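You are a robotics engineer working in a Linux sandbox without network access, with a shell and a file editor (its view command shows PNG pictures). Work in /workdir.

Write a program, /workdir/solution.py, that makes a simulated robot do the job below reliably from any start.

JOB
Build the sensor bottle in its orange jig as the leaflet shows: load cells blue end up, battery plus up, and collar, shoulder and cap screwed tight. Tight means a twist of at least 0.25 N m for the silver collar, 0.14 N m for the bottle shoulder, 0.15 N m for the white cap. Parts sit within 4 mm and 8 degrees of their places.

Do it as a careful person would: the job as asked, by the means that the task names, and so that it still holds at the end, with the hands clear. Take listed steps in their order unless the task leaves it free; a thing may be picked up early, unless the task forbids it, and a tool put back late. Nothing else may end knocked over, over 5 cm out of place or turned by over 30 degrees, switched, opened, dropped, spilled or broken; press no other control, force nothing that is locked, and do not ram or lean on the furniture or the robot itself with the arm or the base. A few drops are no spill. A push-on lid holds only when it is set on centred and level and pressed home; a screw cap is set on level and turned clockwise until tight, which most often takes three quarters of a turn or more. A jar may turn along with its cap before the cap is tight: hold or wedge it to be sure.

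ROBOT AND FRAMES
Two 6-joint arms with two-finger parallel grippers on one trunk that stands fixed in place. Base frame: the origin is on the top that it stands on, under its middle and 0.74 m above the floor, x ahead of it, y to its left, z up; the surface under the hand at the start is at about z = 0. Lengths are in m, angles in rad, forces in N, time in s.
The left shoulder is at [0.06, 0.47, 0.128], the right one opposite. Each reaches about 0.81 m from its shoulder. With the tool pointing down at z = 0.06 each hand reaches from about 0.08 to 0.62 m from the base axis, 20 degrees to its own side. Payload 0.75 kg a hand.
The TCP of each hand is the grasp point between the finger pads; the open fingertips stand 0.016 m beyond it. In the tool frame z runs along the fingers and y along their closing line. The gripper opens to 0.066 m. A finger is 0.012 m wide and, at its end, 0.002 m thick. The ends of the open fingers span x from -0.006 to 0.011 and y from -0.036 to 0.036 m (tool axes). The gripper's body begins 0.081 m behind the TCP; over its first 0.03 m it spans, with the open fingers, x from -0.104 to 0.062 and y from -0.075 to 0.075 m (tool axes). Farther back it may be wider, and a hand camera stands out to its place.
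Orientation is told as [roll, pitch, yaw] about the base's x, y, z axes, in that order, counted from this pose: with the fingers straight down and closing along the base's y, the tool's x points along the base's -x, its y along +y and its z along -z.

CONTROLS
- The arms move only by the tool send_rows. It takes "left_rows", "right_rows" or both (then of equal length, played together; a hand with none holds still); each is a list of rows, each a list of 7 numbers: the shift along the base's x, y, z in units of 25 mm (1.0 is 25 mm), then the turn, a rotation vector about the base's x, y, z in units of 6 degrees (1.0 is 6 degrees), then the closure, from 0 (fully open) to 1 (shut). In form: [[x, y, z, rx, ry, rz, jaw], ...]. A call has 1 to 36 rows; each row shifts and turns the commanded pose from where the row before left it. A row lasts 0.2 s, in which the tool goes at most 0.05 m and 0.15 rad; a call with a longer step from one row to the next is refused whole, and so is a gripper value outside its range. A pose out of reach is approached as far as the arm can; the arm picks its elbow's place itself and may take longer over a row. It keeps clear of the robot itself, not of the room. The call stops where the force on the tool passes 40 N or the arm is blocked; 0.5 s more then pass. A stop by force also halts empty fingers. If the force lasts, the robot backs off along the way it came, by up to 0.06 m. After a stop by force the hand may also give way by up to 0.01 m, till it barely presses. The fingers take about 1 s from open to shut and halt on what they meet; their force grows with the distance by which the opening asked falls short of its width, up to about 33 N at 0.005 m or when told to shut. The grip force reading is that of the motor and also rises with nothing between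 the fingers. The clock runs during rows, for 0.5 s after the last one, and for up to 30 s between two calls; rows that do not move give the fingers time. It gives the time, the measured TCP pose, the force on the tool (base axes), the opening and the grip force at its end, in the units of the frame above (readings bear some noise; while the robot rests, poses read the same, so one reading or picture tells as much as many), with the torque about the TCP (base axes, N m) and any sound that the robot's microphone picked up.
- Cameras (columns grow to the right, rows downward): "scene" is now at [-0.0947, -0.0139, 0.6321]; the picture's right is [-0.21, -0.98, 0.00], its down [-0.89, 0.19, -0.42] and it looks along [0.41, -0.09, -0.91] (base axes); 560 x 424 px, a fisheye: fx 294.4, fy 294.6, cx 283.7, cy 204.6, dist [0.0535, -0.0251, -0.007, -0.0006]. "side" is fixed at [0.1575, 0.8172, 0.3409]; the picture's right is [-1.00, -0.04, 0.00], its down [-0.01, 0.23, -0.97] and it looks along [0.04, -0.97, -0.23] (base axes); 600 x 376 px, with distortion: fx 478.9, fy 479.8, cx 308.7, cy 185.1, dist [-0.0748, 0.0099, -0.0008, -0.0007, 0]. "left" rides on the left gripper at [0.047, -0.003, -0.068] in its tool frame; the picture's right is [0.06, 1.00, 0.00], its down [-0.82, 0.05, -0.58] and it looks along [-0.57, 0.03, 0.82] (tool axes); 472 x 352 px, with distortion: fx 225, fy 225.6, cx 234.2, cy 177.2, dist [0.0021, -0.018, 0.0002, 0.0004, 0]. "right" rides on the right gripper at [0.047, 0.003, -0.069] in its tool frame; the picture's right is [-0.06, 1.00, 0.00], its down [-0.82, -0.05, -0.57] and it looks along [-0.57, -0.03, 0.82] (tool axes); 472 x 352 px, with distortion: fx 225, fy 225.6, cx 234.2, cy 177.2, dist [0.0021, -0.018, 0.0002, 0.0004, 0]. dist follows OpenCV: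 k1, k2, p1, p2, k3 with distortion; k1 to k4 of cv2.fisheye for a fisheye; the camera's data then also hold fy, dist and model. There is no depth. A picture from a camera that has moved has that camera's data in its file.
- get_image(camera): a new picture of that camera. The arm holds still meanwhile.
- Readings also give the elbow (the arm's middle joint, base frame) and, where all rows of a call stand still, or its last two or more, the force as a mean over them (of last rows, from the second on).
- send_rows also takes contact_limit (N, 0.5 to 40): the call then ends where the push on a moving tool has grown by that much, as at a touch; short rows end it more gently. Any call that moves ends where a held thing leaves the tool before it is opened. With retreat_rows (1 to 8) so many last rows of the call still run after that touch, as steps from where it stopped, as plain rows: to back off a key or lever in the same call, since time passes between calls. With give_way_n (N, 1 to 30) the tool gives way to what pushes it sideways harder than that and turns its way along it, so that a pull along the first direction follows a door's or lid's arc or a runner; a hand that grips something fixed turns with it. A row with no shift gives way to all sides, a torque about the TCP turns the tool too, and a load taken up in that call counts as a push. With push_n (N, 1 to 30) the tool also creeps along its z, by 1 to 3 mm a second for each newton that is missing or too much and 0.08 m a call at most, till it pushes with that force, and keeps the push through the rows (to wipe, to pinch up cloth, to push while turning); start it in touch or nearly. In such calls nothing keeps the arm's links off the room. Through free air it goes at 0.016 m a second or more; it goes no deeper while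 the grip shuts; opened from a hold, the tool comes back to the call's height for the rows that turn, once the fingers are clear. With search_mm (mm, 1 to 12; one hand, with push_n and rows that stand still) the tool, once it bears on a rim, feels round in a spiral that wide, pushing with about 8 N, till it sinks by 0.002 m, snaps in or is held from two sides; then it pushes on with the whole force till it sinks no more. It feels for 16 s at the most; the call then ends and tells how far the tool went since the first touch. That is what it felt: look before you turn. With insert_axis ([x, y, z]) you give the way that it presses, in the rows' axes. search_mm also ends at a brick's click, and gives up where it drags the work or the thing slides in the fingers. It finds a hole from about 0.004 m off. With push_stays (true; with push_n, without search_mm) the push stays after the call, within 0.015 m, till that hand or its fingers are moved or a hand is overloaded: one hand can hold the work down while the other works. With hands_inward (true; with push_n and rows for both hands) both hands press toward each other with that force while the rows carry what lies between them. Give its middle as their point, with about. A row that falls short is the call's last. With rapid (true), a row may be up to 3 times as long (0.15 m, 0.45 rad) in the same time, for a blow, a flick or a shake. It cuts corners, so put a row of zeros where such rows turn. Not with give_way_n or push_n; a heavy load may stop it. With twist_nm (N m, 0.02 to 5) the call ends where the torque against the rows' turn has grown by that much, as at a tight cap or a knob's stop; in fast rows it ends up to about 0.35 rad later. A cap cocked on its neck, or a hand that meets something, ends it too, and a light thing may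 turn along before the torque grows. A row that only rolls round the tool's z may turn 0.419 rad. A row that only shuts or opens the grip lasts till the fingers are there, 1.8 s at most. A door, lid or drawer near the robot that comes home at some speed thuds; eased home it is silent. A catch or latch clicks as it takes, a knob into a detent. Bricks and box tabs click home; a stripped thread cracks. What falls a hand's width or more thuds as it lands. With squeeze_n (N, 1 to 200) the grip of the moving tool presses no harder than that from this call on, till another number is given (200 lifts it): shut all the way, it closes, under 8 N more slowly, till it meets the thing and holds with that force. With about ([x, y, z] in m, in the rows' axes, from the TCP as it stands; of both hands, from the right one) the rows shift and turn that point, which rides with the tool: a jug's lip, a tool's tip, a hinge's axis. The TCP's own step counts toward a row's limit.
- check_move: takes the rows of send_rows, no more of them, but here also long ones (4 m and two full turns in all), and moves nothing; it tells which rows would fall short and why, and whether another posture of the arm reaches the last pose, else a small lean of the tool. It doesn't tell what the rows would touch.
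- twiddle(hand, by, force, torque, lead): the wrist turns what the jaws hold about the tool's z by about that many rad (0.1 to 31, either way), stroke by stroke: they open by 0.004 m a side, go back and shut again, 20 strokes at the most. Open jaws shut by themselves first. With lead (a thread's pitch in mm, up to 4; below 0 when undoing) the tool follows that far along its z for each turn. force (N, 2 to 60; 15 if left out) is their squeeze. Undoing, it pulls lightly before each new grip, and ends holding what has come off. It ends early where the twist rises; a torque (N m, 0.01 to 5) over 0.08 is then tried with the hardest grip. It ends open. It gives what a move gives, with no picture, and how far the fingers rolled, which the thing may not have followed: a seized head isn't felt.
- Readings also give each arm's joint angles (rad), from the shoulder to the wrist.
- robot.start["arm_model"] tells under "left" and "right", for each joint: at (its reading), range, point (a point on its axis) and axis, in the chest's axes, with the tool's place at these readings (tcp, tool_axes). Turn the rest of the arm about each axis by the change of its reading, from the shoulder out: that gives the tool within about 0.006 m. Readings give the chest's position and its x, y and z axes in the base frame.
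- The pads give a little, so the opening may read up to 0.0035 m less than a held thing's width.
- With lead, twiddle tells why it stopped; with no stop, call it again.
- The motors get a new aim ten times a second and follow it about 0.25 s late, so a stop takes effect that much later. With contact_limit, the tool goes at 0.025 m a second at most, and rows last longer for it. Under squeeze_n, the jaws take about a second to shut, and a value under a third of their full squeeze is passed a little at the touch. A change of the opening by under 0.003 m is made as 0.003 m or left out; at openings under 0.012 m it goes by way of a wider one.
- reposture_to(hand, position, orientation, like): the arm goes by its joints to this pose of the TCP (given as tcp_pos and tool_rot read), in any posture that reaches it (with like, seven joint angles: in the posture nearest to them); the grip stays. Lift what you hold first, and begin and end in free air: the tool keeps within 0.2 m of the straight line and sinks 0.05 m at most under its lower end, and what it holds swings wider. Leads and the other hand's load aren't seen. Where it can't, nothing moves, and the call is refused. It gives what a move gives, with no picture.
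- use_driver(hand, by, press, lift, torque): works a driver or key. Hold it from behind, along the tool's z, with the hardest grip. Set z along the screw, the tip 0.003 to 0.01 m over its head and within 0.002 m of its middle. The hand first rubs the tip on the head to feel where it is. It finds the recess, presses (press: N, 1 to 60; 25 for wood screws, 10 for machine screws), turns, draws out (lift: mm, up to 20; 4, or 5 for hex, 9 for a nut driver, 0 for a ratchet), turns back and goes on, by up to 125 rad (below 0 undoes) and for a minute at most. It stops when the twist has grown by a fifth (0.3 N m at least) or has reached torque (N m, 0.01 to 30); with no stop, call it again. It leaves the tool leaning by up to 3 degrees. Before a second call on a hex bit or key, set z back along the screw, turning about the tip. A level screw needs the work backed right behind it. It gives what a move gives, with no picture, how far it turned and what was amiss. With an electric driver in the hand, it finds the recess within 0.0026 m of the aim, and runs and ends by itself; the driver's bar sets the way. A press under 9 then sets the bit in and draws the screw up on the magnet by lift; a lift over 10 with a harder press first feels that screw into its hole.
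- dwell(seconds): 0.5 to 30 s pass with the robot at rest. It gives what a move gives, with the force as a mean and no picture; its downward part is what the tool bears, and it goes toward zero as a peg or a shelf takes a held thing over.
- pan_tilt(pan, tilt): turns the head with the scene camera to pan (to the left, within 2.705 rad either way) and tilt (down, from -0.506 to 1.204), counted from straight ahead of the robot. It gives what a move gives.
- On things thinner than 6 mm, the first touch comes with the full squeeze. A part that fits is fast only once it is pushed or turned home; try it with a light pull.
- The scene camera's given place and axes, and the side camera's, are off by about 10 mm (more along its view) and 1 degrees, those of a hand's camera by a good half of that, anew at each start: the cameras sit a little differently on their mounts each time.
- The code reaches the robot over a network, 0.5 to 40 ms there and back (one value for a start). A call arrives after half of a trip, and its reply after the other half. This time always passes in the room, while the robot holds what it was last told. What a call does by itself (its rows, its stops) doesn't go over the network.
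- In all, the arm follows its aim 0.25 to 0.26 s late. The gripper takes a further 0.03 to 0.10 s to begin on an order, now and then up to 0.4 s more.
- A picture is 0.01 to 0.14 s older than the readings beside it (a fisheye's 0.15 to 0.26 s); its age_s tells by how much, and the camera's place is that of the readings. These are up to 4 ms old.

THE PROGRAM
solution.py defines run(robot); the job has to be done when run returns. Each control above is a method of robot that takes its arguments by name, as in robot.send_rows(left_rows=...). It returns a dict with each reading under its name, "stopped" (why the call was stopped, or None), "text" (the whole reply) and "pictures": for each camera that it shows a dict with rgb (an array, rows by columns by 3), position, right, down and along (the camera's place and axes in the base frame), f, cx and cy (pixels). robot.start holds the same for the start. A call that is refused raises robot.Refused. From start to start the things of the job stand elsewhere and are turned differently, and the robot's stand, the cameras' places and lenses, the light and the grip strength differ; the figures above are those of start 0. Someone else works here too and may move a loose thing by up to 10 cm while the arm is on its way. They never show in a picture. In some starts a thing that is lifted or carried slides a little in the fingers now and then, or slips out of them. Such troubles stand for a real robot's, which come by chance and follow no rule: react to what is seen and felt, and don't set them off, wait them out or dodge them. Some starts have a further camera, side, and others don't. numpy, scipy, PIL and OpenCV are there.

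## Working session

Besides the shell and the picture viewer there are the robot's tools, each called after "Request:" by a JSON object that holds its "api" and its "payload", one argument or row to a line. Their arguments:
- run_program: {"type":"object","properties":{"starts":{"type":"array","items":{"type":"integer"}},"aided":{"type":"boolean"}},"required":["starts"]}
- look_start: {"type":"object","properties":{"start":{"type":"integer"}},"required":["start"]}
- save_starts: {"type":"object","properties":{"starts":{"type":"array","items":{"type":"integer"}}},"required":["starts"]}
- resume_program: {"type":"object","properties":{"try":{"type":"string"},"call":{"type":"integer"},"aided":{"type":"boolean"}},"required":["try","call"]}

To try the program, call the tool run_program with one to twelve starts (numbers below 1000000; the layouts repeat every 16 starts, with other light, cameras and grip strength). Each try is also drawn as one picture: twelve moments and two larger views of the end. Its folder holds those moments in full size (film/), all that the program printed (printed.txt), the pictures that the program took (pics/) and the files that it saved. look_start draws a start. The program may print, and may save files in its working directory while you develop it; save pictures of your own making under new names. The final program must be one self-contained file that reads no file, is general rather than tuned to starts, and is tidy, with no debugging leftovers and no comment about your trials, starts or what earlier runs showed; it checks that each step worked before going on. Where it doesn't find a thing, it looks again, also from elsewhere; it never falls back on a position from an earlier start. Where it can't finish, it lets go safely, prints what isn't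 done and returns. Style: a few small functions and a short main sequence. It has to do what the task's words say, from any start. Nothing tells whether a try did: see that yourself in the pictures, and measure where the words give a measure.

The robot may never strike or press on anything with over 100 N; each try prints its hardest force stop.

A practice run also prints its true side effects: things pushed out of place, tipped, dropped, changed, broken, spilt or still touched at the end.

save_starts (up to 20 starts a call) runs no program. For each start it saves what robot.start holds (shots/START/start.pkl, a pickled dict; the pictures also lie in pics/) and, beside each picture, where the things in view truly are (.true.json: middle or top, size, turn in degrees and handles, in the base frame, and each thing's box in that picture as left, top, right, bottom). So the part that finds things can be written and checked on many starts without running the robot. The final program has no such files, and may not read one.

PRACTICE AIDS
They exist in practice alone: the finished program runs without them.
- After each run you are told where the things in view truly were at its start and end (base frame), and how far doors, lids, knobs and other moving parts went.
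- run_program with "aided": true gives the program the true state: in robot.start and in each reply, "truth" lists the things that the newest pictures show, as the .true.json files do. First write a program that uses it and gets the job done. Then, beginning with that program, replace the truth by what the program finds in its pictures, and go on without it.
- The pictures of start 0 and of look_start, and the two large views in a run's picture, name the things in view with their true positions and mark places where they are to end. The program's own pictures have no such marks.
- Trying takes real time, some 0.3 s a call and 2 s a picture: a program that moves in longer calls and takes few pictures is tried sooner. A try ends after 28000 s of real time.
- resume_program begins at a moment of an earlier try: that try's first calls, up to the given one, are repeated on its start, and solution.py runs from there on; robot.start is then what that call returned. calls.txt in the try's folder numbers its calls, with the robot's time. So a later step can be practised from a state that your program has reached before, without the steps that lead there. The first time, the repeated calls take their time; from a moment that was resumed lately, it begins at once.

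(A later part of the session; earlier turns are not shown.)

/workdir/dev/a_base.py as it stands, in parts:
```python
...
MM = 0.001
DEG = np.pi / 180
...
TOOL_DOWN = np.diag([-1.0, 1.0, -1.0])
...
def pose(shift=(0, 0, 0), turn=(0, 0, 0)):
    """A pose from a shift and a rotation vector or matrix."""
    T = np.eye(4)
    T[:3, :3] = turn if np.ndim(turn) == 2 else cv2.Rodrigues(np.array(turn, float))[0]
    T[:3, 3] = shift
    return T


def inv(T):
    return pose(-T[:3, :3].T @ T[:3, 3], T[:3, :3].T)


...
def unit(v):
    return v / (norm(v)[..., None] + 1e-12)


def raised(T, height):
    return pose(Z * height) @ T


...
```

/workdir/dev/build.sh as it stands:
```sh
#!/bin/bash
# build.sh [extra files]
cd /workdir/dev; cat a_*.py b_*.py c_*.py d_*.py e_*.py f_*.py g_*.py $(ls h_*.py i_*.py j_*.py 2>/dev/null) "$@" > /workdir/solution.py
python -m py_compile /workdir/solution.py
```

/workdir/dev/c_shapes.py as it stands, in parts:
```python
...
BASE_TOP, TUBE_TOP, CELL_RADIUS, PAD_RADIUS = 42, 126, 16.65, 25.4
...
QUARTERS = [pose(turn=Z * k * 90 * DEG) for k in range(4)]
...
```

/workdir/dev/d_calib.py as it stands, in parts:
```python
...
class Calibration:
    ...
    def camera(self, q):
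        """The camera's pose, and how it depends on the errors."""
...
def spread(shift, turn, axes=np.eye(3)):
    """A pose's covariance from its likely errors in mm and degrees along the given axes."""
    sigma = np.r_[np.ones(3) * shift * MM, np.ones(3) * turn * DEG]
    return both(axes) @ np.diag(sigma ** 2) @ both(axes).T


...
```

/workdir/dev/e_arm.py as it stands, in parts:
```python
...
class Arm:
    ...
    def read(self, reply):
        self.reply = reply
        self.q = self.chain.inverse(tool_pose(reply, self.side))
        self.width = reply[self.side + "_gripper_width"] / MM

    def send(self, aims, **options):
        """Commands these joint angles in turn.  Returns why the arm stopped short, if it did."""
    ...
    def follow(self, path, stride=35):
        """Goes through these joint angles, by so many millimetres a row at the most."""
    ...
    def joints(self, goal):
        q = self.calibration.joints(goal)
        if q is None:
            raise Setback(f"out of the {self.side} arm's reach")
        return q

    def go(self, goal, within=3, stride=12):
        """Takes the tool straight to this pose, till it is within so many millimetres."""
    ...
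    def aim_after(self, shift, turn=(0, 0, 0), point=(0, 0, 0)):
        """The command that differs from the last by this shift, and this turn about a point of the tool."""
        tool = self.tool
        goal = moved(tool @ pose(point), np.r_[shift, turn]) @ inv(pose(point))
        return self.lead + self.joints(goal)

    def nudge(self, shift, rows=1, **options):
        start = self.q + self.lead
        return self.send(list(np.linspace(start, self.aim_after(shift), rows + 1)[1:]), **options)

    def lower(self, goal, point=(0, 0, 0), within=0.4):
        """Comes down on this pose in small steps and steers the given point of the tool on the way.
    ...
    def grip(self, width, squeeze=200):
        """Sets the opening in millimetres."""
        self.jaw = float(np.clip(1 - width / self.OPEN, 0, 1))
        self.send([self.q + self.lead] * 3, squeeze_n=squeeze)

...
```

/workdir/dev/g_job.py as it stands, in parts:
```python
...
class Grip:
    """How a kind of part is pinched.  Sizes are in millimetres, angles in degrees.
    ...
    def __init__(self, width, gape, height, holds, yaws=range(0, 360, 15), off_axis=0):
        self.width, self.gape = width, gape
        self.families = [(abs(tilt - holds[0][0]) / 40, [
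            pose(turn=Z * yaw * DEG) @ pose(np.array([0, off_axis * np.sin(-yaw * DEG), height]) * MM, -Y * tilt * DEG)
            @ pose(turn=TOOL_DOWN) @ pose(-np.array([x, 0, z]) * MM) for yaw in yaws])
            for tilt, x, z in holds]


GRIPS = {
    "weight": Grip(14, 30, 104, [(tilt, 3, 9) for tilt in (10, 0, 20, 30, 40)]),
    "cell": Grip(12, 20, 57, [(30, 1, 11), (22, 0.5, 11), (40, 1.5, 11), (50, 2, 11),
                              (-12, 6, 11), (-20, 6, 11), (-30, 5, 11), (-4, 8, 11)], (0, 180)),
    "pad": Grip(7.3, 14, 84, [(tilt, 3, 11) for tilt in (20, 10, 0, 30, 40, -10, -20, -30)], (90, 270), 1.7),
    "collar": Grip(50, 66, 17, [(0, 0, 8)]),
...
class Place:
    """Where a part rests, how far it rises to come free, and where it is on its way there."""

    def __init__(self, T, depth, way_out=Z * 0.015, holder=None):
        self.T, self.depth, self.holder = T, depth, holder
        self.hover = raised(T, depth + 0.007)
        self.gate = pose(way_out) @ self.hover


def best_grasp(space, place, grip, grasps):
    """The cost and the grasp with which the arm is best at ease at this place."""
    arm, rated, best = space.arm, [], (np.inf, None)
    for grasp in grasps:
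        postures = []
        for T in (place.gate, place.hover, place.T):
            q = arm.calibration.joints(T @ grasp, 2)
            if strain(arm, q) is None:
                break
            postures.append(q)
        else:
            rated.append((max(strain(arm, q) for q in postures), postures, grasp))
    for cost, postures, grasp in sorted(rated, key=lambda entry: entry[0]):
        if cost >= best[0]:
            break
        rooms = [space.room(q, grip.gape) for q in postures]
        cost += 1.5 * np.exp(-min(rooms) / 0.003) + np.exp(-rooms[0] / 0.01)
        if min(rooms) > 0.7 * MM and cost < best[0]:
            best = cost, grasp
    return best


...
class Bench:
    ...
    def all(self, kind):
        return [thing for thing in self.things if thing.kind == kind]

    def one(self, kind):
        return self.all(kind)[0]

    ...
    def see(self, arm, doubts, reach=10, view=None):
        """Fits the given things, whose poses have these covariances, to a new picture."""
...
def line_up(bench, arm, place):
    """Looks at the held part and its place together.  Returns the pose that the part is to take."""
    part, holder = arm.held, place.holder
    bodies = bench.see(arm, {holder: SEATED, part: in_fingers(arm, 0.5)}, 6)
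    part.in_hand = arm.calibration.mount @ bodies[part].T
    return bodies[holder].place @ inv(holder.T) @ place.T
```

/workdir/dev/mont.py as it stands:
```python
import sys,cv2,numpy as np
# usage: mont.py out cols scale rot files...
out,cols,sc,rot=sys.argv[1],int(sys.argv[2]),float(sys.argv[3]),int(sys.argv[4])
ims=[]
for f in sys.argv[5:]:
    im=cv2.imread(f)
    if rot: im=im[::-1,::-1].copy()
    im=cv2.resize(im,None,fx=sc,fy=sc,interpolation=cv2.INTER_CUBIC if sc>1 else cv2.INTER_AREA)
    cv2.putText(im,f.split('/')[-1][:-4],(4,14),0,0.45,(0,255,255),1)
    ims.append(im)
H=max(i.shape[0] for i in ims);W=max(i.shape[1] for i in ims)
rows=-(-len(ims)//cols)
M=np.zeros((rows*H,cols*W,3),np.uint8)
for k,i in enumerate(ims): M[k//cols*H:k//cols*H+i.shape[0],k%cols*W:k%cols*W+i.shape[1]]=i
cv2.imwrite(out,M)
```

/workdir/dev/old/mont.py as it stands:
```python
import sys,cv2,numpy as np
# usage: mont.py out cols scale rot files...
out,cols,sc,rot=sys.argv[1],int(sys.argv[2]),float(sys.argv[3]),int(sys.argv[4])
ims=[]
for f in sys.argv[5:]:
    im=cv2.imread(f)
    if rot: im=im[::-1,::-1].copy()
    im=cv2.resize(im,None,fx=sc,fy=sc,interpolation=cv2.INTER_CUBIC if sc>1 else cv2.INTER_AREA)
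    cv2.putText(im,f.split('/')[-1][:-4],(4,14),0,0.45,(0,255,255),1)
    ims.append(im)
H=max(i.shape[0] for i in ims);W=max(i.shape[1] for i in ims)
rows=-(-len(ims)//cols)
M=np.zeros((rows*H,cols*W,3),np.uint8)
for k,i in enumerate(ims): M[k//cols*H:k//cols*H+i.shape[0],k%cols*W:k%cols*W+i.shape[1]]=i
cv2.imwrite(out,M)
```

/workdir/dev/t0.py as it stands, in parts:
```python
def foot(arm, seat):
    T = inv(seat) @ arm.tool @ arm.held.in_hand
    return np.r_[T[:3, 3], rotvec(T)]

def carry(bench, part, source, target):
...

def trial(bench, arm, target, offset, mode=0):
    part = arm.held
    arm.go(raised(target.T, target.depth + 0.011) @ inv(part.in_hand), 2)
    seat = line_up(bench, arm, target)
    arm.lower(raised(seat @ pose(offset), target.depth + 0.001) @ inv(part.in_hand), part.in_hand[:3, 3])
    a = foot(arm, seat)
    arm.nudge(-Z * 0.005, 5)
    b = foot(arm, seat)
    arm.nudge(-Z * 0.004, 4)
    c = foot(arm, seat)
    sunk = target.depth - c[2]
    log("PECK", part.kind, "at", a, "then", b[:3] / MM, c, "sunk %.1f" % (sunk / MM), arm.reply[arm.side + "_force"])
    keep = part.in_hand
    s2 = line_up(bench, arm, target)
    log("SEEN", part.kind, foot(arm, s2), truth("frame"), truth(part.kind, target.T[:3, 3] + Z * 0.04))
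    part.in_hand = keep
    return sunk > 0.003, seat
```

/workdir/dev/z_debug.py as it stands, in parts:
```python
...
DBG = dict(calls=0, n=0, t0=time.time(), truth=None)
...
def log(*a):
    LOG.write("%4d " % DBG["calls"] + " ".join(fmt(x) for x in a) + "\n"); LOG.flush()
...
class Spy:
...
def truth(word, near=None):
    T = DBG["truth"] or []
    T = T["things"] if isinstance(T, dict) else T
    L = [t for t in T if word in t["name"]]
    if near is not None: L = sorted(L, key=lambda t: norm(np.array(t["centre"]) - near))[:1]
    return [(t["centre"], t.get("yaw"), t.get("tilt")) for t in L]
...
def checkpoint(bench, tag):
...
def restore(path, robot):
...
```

```bash
cd /workdir; python - <<'EOF'
s=open('dev/g_job.py').read()
s=s.replace('''"pad": Grip(7.3, 14, 84, [(tilt, 3, 11) for tilt in (20, 10, 0, 30, 40, -10, -20, -30)], (90, 270), 1.7),''','''"pad": Grip(7.3, 13, 85, [(tilt, 3, 12.5) for tilt in (5, 0, 10, 15, 20, -5, -10, -15)], (90, 270), 1.7),''')
s=s.replace('''    def __init__(self, T, depth, way_out=Z * 0.015, holder=None):
        self.T, self.depth, self.holder = T, depth, holder
''','''    def __init__(self, T, depth, way_out=Z * 0.015, holder=None, drop=0):
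        self.T, self.depth, self.holder = T, depth, holder
        self.release = raised(T, drop)
''').replace("for T in (place.gate, place.hover, place.T):","for T in (place.gate, place.hover, place.release):")
open('dev/g_job.py','w').write(s)
s=open('dev/t0.py').read()
a=s.index('def trial')
s=s[:a]+'''def wiggle(arm, drop, radius, rows=13):
    aims = [arm.aim_after(np.r_[radius * np.sin(np.pi * i / rows) ** 0.5 * np.array([np.cos(i * 1.1), np.sin(i * 1.1)]), -drop * i / rows]) for i in range(1, rows)]
    arm.send(aims + [arm.aim_after(-Z * drop)])

def trial(bench, arm, target, offset, mode=0):
    part = arm.held
    arm.go(raised(target.T, target.depth + 0.011) @ inv(part.in_hand), 2)
    seat = line_up(bench, arm, target)
    arm.lower(raised(seat @ pose(offset), target.depth + 0.001) @ inv(part.in_hand), part.in_hand[:3, 3])
    a = foot(arm, seat)
    arm.nudge(-Z * 0.004, 4)
    b = foot(arm, seat)
    wiggle(arm, 0.006, (0, 0.002, 0.0035)[mode])
    c = foot(arm, seat)
    sunk = target.depth - c[2]
    log("PECK", mode, part.kind, "at", a, "then", b[:3] / MM, c, "sunk %.1f" % (sunk / MM), arm.reply[arm.side + "_force"])
    keep = part.in_hand
    s2 = line_up(bench, arm, target)
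    log("SEEN", part.kind, foot(arm, s2), truth("frame")[0][1:], truth(part.kind, target.T[:3, 3] + Z * 0.04))
    part.in_hand = keep
    return sunk > 0.003, seat
'''
open('dev/t0.py','w').write(s)
EOF
cat > dev/t3.py <<'EOF'

def run(robot):
    robot = Spy(robot)
    bench = restore("/workdir/runs/017_start0/state_cell_in2.pkl", robot)
    S = DBG["S"] = bench.one("jig").T
    frame = bench.one("frame")
    jobs = [(k, c, PAD_RADIUS) for k, c in zip((3, 0, 1, 2), bench.all("pad"))]
    rng = np.random.default_rng(0)
    for k, part, radius in jobs:
        T = S @ QUARTERS[k] @ pose([radius * MM, 0, 0.0265])
        target = Place(T, 0.0155, T[:3, 0] * 0.02 + Z * 0.015, frame, 0.006)
        arm = carry(bench, part, Place(part.T, 0.014, holder=bench.one("rack")), target)
        checkpoint(bench, "%s_hover%d" % (part.kind, k))
        for i in range(10):
            ok, seat = trial(bench, arm, target, np.r_[rng.uniform(-.0005, .0005, 2), 0], i % 3)
            if ok and i >= 5: break
        else: return
        arm.nudge(-Z * max(0, foot(arm, seat)[2] - 0.006), 4)
        log("home", foot(arm, seat))
        arm.grip(GRIPS[part.kind].gape); arm.held = None; part.T = T
        arm.go(raised(arm.tool, 0.02), 3)
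        arm.go(pose(T[:3, 0] * 0.02 + Z * 0.015) @ arm.tool, 3)
        bench.see(arm, {part: spread([1, 1, 3], [3, 3, 3])}, 6)
        log(truth("frame"), truth(part.kind, T[:3, 3] + Z * 0.04))
        checkpoint(bench, "%s_in%d" % (part.kind, k))
EOF
dev/build.sh z_debug.py t0.py t3.py
```

```text
(no output)
```

Request:
{"api": "resume_program", "payload": {
  "try": "017_start0",
  "call": 476,
  "aided": true
}}

```text
start 0: the program crashed; ended at 712 s after 132 calls; force stops 0; side effects: sb pad3 is still touched; picture: runs/018_start0/film.png
truly, at the start (base frame, m): load cell middle [0.225, 0.277, 0.038], turned 0.0 degrees; black grip pad middle [0.281, 0.277, 0.051], turned 180.0 degrees; load cell middle [0.225, 0.222, 0.038], turned 0.0 degrees; black grip pad middle [0.281, 0.222, 0.051], turned 180.0 degrees; load cell middle [0.225, 0.167, 0.038], turned 0.0 degrees; black grip pad middle [0.281, 0.167, 0.051], turned 180.0 degrees; load cell middle [0.225, 0.112, 0.038], turned 0.0 degrees; black grip pad middle [0.281, 0.112, 0.051], turned 180.0 degrees; brass weight middle [0.32, -0.125, 0.062], turned -90.0 degrees; purple sensor board middle [0.304, -0.31, 0.007], turned -175.0 degrees; yellow battery middle [0.205, -0.256, 0.011], turned 74.0 degrees; teal light ring middle [0.118, -0.112, 0.005], turned 55.0 degrees; silver collar middle [0.147, 0.007, 0.015], turned 7.0 degrees; bottle shoulder middle [0.362, -0.014, 0.025], turned 66.0 degrees; white cap middle [0.192, -0.125, 0.009], turned -129.0 degrees; bottle frame middle [0.255, -0.02, 0.066], turned -90.0 degrees
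truly, at the end (base frame, m): load cell middle [0.238, -0.02, 0.058], turned 0.0 degrees; black grip pad middle [0.281, 0.277, 0.051], turned 180.0 degrees; load cell middle [0.255, -0.004, 0.058], turned -90.0 degrees; black grip pad middle [0.281, 0.222, 0.051], turned 180.0 degrees; load cell middle [0.271, -0.02, 0.058], turned 0.0 degrees; black grip pad middle [0.281, 0.166, 0.085], turned 180.0 degrees; load cell middle [0.255, -0.036, 0.058], turned 91.0 degrees; black grip pad middle [0.255, -0.046, 0.072], turned -89.0 degrees; brass weight middle [0.255, -0.02, 0.082], turned -57.0 degrees; purple sensor board middle [0.304, -0.31, 0.007], turned -175.0 degrees; yellow battery middle [0.205, -0.256, 0.011], turned 74.0 degrees; teal light ring middle [0.118, -0.112, 0.005], turned 55.0 degrees; silver collar middle [0.147, 0.007, 0.015], turned 7.0 degrees; bottle shoulder middle [0.362, -0.014, 0.025], turned 66.0 degrees; white cap middle [0.192, -0.125, 0.009], turned -129.0 degrees; bottle frame middle [0.255, -0.02, 0.066], turned -90.0 degrees
truly, parts that move: oscilloscope scale knob turns from 0 (shut) to 270 (open) degrees: 0 at the start, 0 to 0 on the way, 0 at the end
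Traceback (most recent call last):
  File "solution.py", line 1191, in run
    arm = carry(bench, part, Place(part.T, 0.014, holder=bench.one("rack")), target)
  File "solution.py", line 1150, in carry
    bench.travel(arm, arm.joints(target.gate @ inv(part.in_hand)))
                      ~~~~~~~~~~^^^^^^^^^^^^^^^^^^^^^^^^^^^^^^^^^
  File "solution.py", line 658, in joints
    raise Setback(f"out of the {self.side} arm's reach")
<run_path>.Setback: out of the left arm's reach
```

```bash
cd /workdir; grep -v " see \| calibrate" runs/018*/log.txt | cut -c1-330
```

```text
 476 plan pad 1.24 right tilt -20 0.3 s
 492 lowered [-0.1  0.8 -0.6]
 493 gripped 5.80 [[-0.1  0.6  0.7] mm [-0.2  0.3  0.2] deg]
 498 === checkpoint pad_hover3 real 204 s
 514 PECK 0 pad at [[ 0.1 -0.3 14.5] mm [ 0.3  0.2 -0.4] deg] then [ 0.3 -0.7 13.3] [[-0.2 -0.8  8.1] mm [ 0.5  0.7 -0.3] deg] sunk 7.4 [3.6, 6.7, 1.6]
 515 SEEN pad [[ 0.8 -1.1  8.1] mm [ 0.5  0.1 -0.6] deg] (-90.0, 0) [([0.254, -0.046, 0.08], -90.0, 1)]
 525 PECK 1 pad at [[-1.8  0.1 16.3] mm [-0.1 -0.3 -0.5] deg] then [-2.3 -0.3 14.3] [[-2.4 -0.9 13.9] mm [-0.   0.4 -0.4] deg] sunk 1.6 [0.4, -0.7, 8.1]
 526 SEEN pad [[-0.5  0.5 14.1] mm [ 0.8 -0.6 -0.4] deg] (-90.0, 0) [([0.255, -0.045, 0.086], -89.0, 1)]
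 539 PECK 2 pad at [[ 0.1  0.7 16.6] mm [ 0.1 -0.2  0.1] deg] then [-0.4  0.2 14.4] [[-0.5 -0.2 14. ] mm [0.3 0.2 0.4] deg] sunk 1.5 [-2.3, -2.8, 3.5]
 540 SEEN pad [[-0.  0. 14.] mm [ 0.5 -0.1  0.2] deg] (-90.0, 0) [([0.255, -0.045, 0.085], -89.0, 0)]
 548 PECK 0 pad at [[-0.1  0.8 16.6] mm [ 0.1 -0.1 -0.4] deg] then [ 0.1  0.2 14. ] [[-1.5 -0.2 13.8] mm [-0.   0.6 -0.7] deg] sunk 1.7 [3.2, 6.6, 10.1]
 549 SEEN pad [[-0.  -0.1 13.6] mm [ 0.1 -0.3 -0.6] deg] (-90.0, 0) [([0.255, -0.045, 0.085], -90.0, 0)]
 559 PECK 1 pad at [[ 0.3  0.1 16.8] mm [-0.1 -0.2 -0.6] deg] then [-1.   1.  15.2] [[-2.1  0.3 15. ] mm [ 0.2  0.7 -0.4] deg] sunk 0.5 [-1.8, -2.5, 8.6]
 560 SEEN pad [[-1.   0.9 14.8] mm [ 0.5 -0.1 -0.3] deg] (-90.0, 0) [([0.256, -0.044, 0.086], -89.0, 1)]
 581 PECK 2 pad at [[-0.8 -0.2 16. ] mm [ 0.3  0.3 -0.3] deg] then [-1.3  0.5 15. ] [[ 1.2 -1.4  6.3] mm [-0.   0.3 -0.2] deg] sunk 9.2 [-1.2, -2.0, -0.2]
 582 SEEN pad [[ 0.7 -1.   6.3] mm [ 0.2  0.6 -0.4] deg] (-90.0, 0) [([0.254, -0.046, 0.077], -89.0, 1)]
 583 home [[ 0.7 -1.2  6.2] mm [ 0.1  0.4 -0.2] deg]
 588 [([0.255, -0.02, 0.066], -90.0, 0)] [([0.255, -0.046, 0.072], -89.0, 0)]
 588 === checkpoint pad_in3 real 317 s
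 588 plan pad 0.75 left tilt -5 0.5 s
 605 lowered [ 0.1 -0.1 -0.7]
 606 gripped 6.00 [[ 1.1 -1.   0.6] mm [0.6 0.6 0.3] deg]
```

```bash
cd /workdir; ls runs/018*/ov | tr '\n' ' '; grep " see " runs/018*/log.txt | cut -c1-250; python - <<'EOF'
import cv2,numpy as np,glob
F=[f for f in sorted(glob.glob('/workdir/runs/018_start0/ov/*.jpg')) if int(f[-8:-4])>476]
F=[F[i] for i in (2,3,4,5,9,16)]
ims=[cv2.imread(f)[280:704,330:660] for f in F[:6]]
ims=[cv2.resize(i,None,fx=1.7,fy=1.7,interpolation=cv2.INTER_CUBIC) for i in ims]
cv2.imwrite('/tmp/m.png',np.vstack([np.hstack(ims[:3]),np.hstack(ims[3:])]))
EOF
```

```text
0480.jpg 0485.jpg 0496.jpg 0498.jpg 0502.jpg 0515.jpg 0518.jpg 0526.jpg 0529.jpg 0540.jpg 0542.jpg 0549.jpg 0551.jpg 0560.jpg 0564.jpg 0582.jpg 0588.jpg 0592.jpg 0597.jpg 0608.jpg  480 see pad [[-2.1 -2.1 -0. ] mm [0.3 0.5 0.3] deg] 0.83/171
 485 see pad [[ 0.3 -0.4  0.2] mm [-0.2 -0.1 -0.2] deg] 0.86/188
 496 see pad [[ 1.2  3.3 -0.5] mm [ 1.5 -0.6 -0.5] deg] 0.83/154
 498 see pad [[-1.  -0.3 -0. ] mm [-0.3  0.5 -0.3] deg] 0.84/138
 502 see frame [[0.9 0.5 0.3] mm [ 0.1 -0.   0. ] deg] pad [[ 0.2 -0.1 -0.1] mm [-0.  -0.1 -0.1] deg] 0.69/101 0.81/137
 515 see frame [[1.1 0.4 0.3] mm [ 0.  -0.   0.3] deg] pad [[-0.  -1.2  0.1] mm [-0.8  0.1 -0.1] deg] 0.60/88 0.74/127
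 518 see frame [[0.9 0.1 0.3] mm [ 0.1 -0.   0. ] deg] pad [[-0.2 -0.7  0.1] mm [-0.5  0.2 -0.2] deg] 0.69/92 0.78/135
 526 see frame [[1.  0.4 0.3] mm [ 0.1 -0.   0.2] deg] pad [[ 1.6 -1.7  0.2] mm [-1.  -0.9  0.1] deg] 0.66/105 0.81/140
 529 see frame [[0.9 0.3 0.3] mm [ 0.1 -0.   0.1] deg] pad [[ 1.  -1.2  0.2] mm [-0.7 -0.6  0.1] deg] 0.66/91 0.77/126
 540 see frame [[0.9 0.3 0.3] mm [ 0.1 -0.   0.4] deg] pad [[ 0.3 -0.5  0.1] mm [-0.3 -0.2  0. ] deg] 0.57/90 0.81/139
 542 see frame [[1.  0.8 0.2] mm [ 0.1 -0.   0.1] deg] pad [[ 0.4 -0.3  0.1] mm [-0.2 -0.2  0. ] deg] 0.70/92 0.81/137
 549 see frame [[1.  0.6 0.2] mm [ 0.1 -0.   0.3] deg] pad [[ 0.2 -1.5 -0.1] mm [-1.  -0.1  0.4] deg] 0.66/96 0.83/131
 551 see frame [[1.2 0.7 0.3] mm [ 0.1 -0.   0.2] deg] pad [[-0.2  0.   0.1] mm [-0.   0.1 -0. ] deg] 0.71/94 0.77/126
 560 see frame [[1.  0.6 0.4] mm [0.  0.  0.2] deg] pad [[ 0.5 -1.2 -0. ] mm [-0.8 -0.3  0.1] deg] 0.60/96 0.76/127
 564 see frame [[1.1 0.8 0.2] mm [ 0.1 -0.   0.2] deg] pad [[0.4 0.5 0.1] mm [ 0.3 -0.2  0.1] deg] 0.73/98 0.80/131
 582 see frame [[0.9 0.5 0.2] mm [-0.  -0.   0.4] deg] pad [[0.3 0.3 0. ] mm [ 0.2 -0.2 -0. ] deg] 0.61/91 0.72/138
 588 see pad [[ 0.2  0.2 -0.8] mm [-0.4 -0.2  2.5] deg] 0.65/98
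 592 see pad [[-3.   0.3  0.1] mm [-0.3  0.3  0. ] deg] 0.88/140
 597 see pad [[-0.2 -0.   0.5] mm [-0.1  0.1 -0.2] deg] 0.86/152
 608 see pad [[ 0.7  0.5 -0.1] mm [ 0.4 -0.8  0.9] deg] 0.84/134
```

View /tmp/m.png

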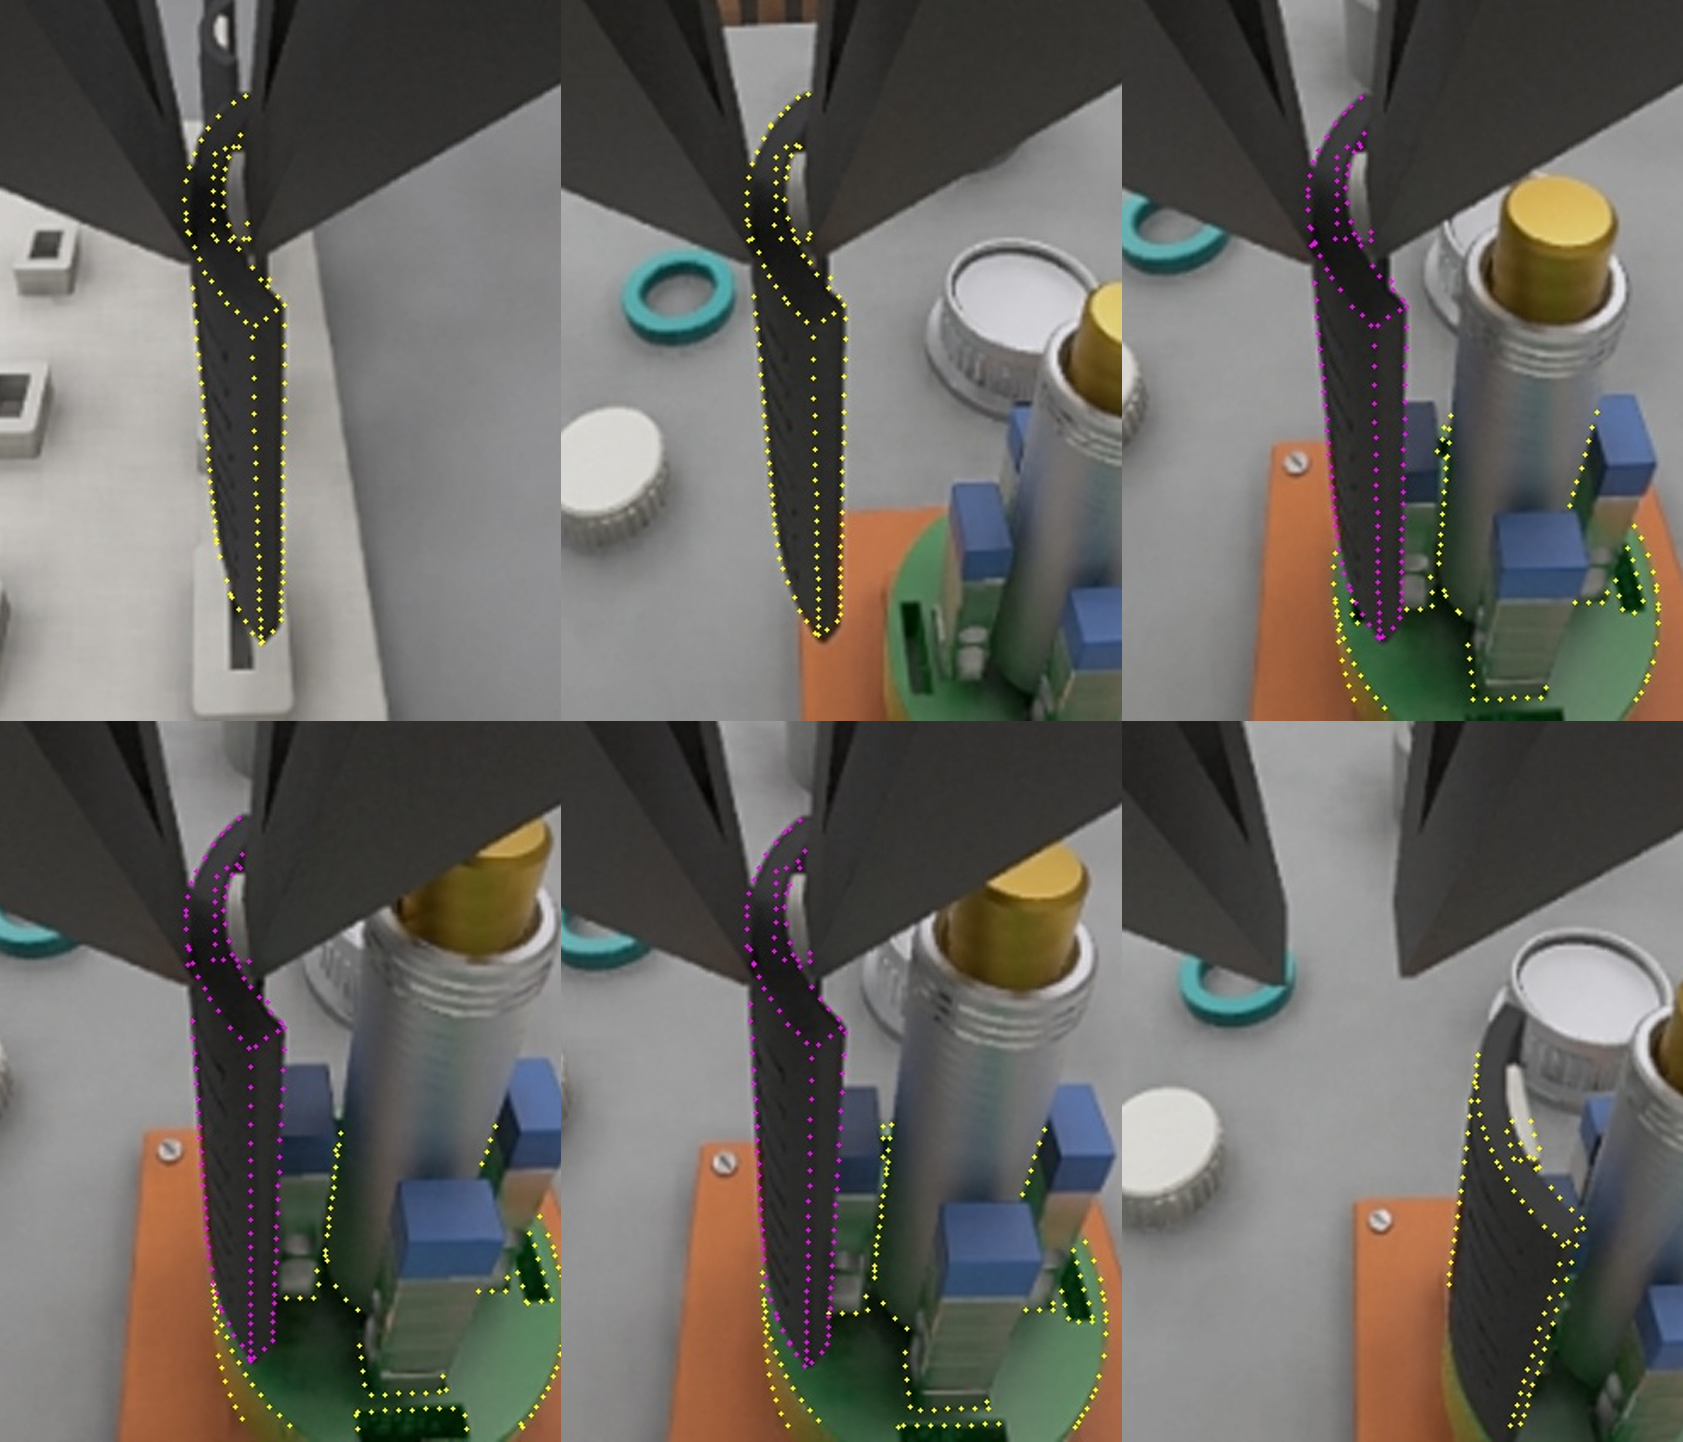

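```bash
cd /workdir; cat > dev/t3.py <<'EOF'

def run(robot):
    robot = Spy(robot)
    bench = restore("/workdir/runs/018_start0/state_pad_in3.pkl", robot)
    left, right = bench.arms
    for a in bench.arms: a.read(robot.robot.start if "left_tcp_pos" in robot.robot.start else robot.dwell(seconds=0.5)); a.lead = np.zeros(6)
    left.jaw = 1.0
    g = GRIPS["pad"].families[1][1][0]
    P = np.array([0.2, 0.05, 0.17])
    left.go(raised(left.tool, 0.1))
    left.go(pose(P) @ pose(turn=TOOL_DOWN) @ pose([0, 0, -0.095]))
    L = []
    for tilt, h in ((50, 0.035), (70, 0.02)):
        R = pose(turn=Z * 70 * DEG) @ pose(turn=-Y * tilt * DEG) @ pose(turn=TOOL_DOWN)
        sight = right.told_mount[:3, 3] + 0.145 * unit(np.array([-0.3, 0, 1]))
        right.follow([right.joints(pose(P + Z * h) @ R @ pose(-sight))])
        for yaw in range(-160, 161, 40)[::1 if tilt == 50 else -1]:
            q = left.q.copy(); q[5] = yaw * DEG
            left.follow([q])
            p = robot.get_image(camera="right")["pictures"]["right"]
            L.append((p, right.calibration.camera(right.q)[0], left.tool))
    pickle.dump(L, open("L.pkl", "wb"))
EOF
dev/build.sh z_debug.py t0.py t3.py; tail -4 runs/018*/calls.txt
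```

```text
605 708.8 s send_rows
606 710.1 s send_rows
607 711.9 s send_rows
608 711.9 s get_image
```

Request:
{"api": "resume_program", "payload": {
  "try": "018_start0",
  "call": 607,
  "aided": false
}}

```text
start 0: the program crashed; ended at 756 s after 20 calls; force stops 0; side effects: sb pad3 is still touched; picture: runs/019_start0/film.png
truly, at the start (base frame, m): load cell middle [0.225, 0.277, 0.038], turned 0.0 degrees; black grip pad middle [0.281, 0.277, 0.051], turned 180.0 degrees; load cell middle [0.225, 0.222, 0.038], turned 0.0 degrees; black grip pad middle [0.281, 0.222, 0.051], turned 180.0 degrees; load cell middle [0.225, 0.167, 0.038], turned 0.0 degrees; black grip pad middle [0.281, 0.167, 0.051], turned 180.0 degrees; load cell middle [0.225, 0.112, 0.038], turned 0.0 degrees; black grip pad middle [0.281, 0.112, 0.051], turned 180.0 degrees; brass weight middle [0.32, -0.125, 0.062], turned -90.0 degrees; purple sensor board middle [0.304, -0.31, 0.007], turned -175.0 degrees; yellow battery middle [0.205, -0.256, 0.011], turned 74.0 degrees; teal light ring middle [0.118, -0.112, 0.005], turned 55.0 degrees; silver collar middle [0.147, 0.007, 0.015], turned 7.0 degrees; bottle shoulder middle [0.362, -0.014, 0.025], turned 66.0 degrees; white cap middle [0.192, -0.125, 0.009], turned -129.0 degrees; bottle frame middle [0.255, -0.02, 0.066], turned -90.0 degrees
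truly, at the end (base frame, m): load cell middle [0.238, -0.02, 0.058], turned 0.0 degrees; black grip pad middle [0.281, 0.277, 0.051], turned 180.0 degrees; load cell middle [0.255, -0.004, 0.058], turned -90.0 degrees; black grip pad middle [0.281, 0.222, 0.051], turned 180.0 degrees; load cell middle [0.271, -0.02, 0.058], turned 0.0 degrees; black grip pad middle [0.133, 0.048, 0.214], turned -157.0 degrees; load cell middle [0.255, -0.036, 0.058], turned 91.0 degrees; black grip pad middle [0.255, -0.046, 0.072], turned -89.0 degrees; brass weight middle [0.255, -0.02, 0.082], turned -57.0 degrees; purple sensor board middle [0.304, -0.31, 0.007], turned -175.0 degrees; yellow battery middle [0.205, -0.256, 0.011], turned 74.0 degrees; teal light ring middle [0.118, -0.112, 0.005], turned 55.0 degrees; silver collar middle [0.147, 0.007, 0.015], turned 7.0 degrees; bottle shoulder middle [0.362, -0.014, 0.025], turned 66.0 degrees; white cap middle [0.192, -0.125, 0.009], turned -129.0 degrees; bottle frame middle [0.255, -0.02, 0.066], turned -90.0 degrees
truly, parts that move: oscilloscope scale knob turns from 0 (shut) to 270 (open) degrees: 0 at the start, 0 to 0 on the way, 0 at the end
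Traceback (most recent call last):
  File "solution.py", line 1198, in run
    left.follow([q])
    ~~~~~~~~~~~^^^^^
  File "solution.py", line 647, in follow
    raise Setback(f"the {self.side} arm stopped: {stopped}")
<run_path>.Setback: the left arm stopped: stopped in row 6 (left hand): the arm was blocked (hand on the other arm); the commanded pose is now the measured one
```

```bash
cd /workdir; python - <<'EOF'
import cv2,numpy as np,pickle
L=pickle.load(open('/workdir/runs/019_start0/L.pkl','rb'))
ims=[(255*(p['rgb'][::-1,::-1,::-1]/255)**0.7).astype(np.uint8)[110:352,170:310] for p,_,_ in L]
ims=[cv2.resize(i,None,fx=1.5,fy=1.5,interpolation=cv2.INTER_CUBIC) for i in ims]
cv2.imwrite('/tmp/m.png',np.vstack([np.hstack(ims[:9]),np.hstack(ims[9:])]))
EOF
```

```text
Traceback (most recent call last):
  File "<stdin>", line 2, in <module>
FileNotFoundError: [Errno 2] No such file or directory: '/workdir/runs/019_start0/L.pkl'
```

View /tmp/m.png

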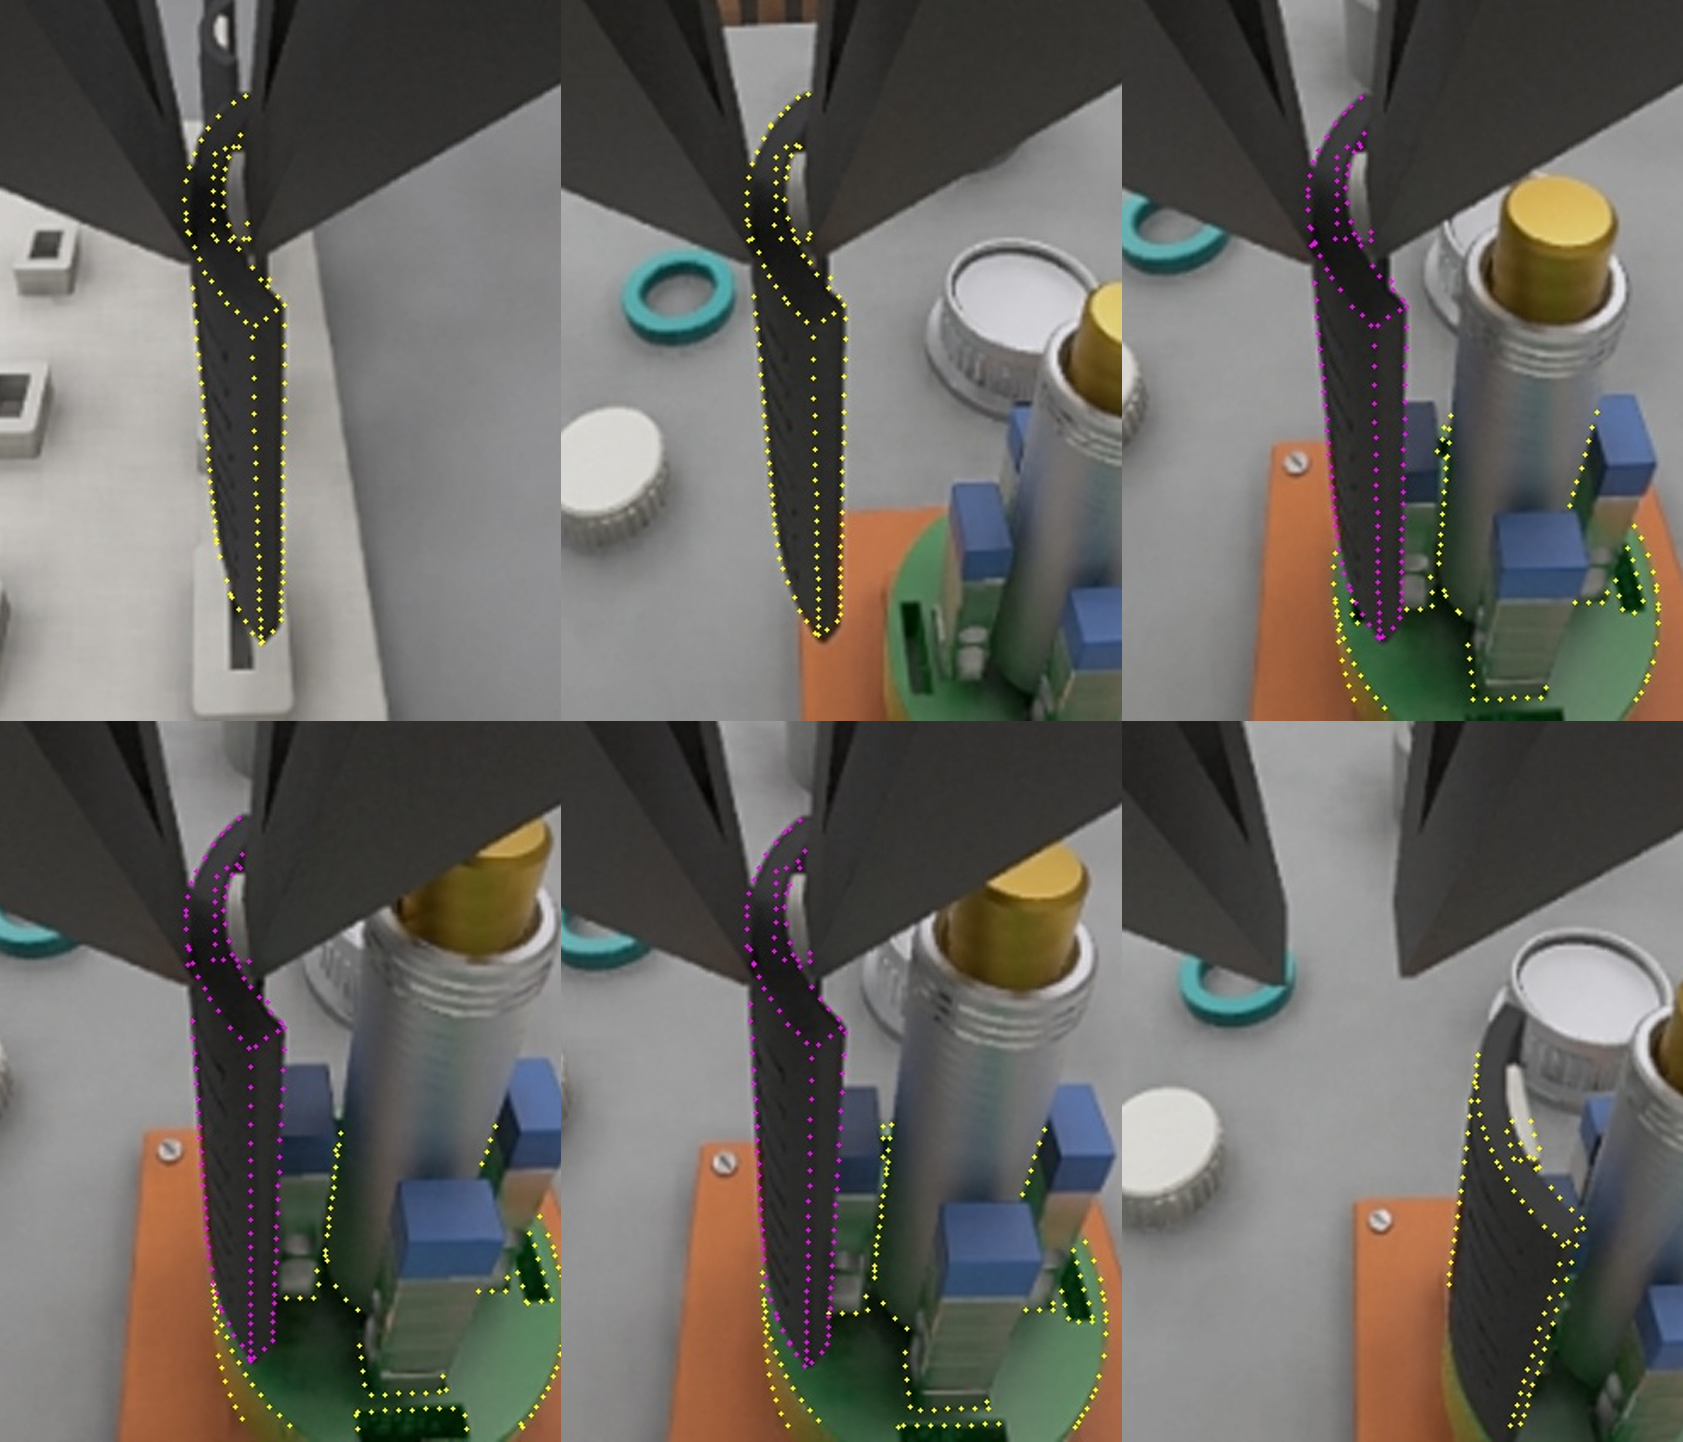

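```bash
cd /workdir; ls runs/019_start0/pics; python dev/mont.py /tmp/m.png 3 1.2 1 runs/019_start0/pics/6*right.png
```

```text
670_right.json
670_right.png
672_right.json
672_right.png
674_right.json
674_right.png
676_right.json
676_right.png
678_right.json
678_right.png
```

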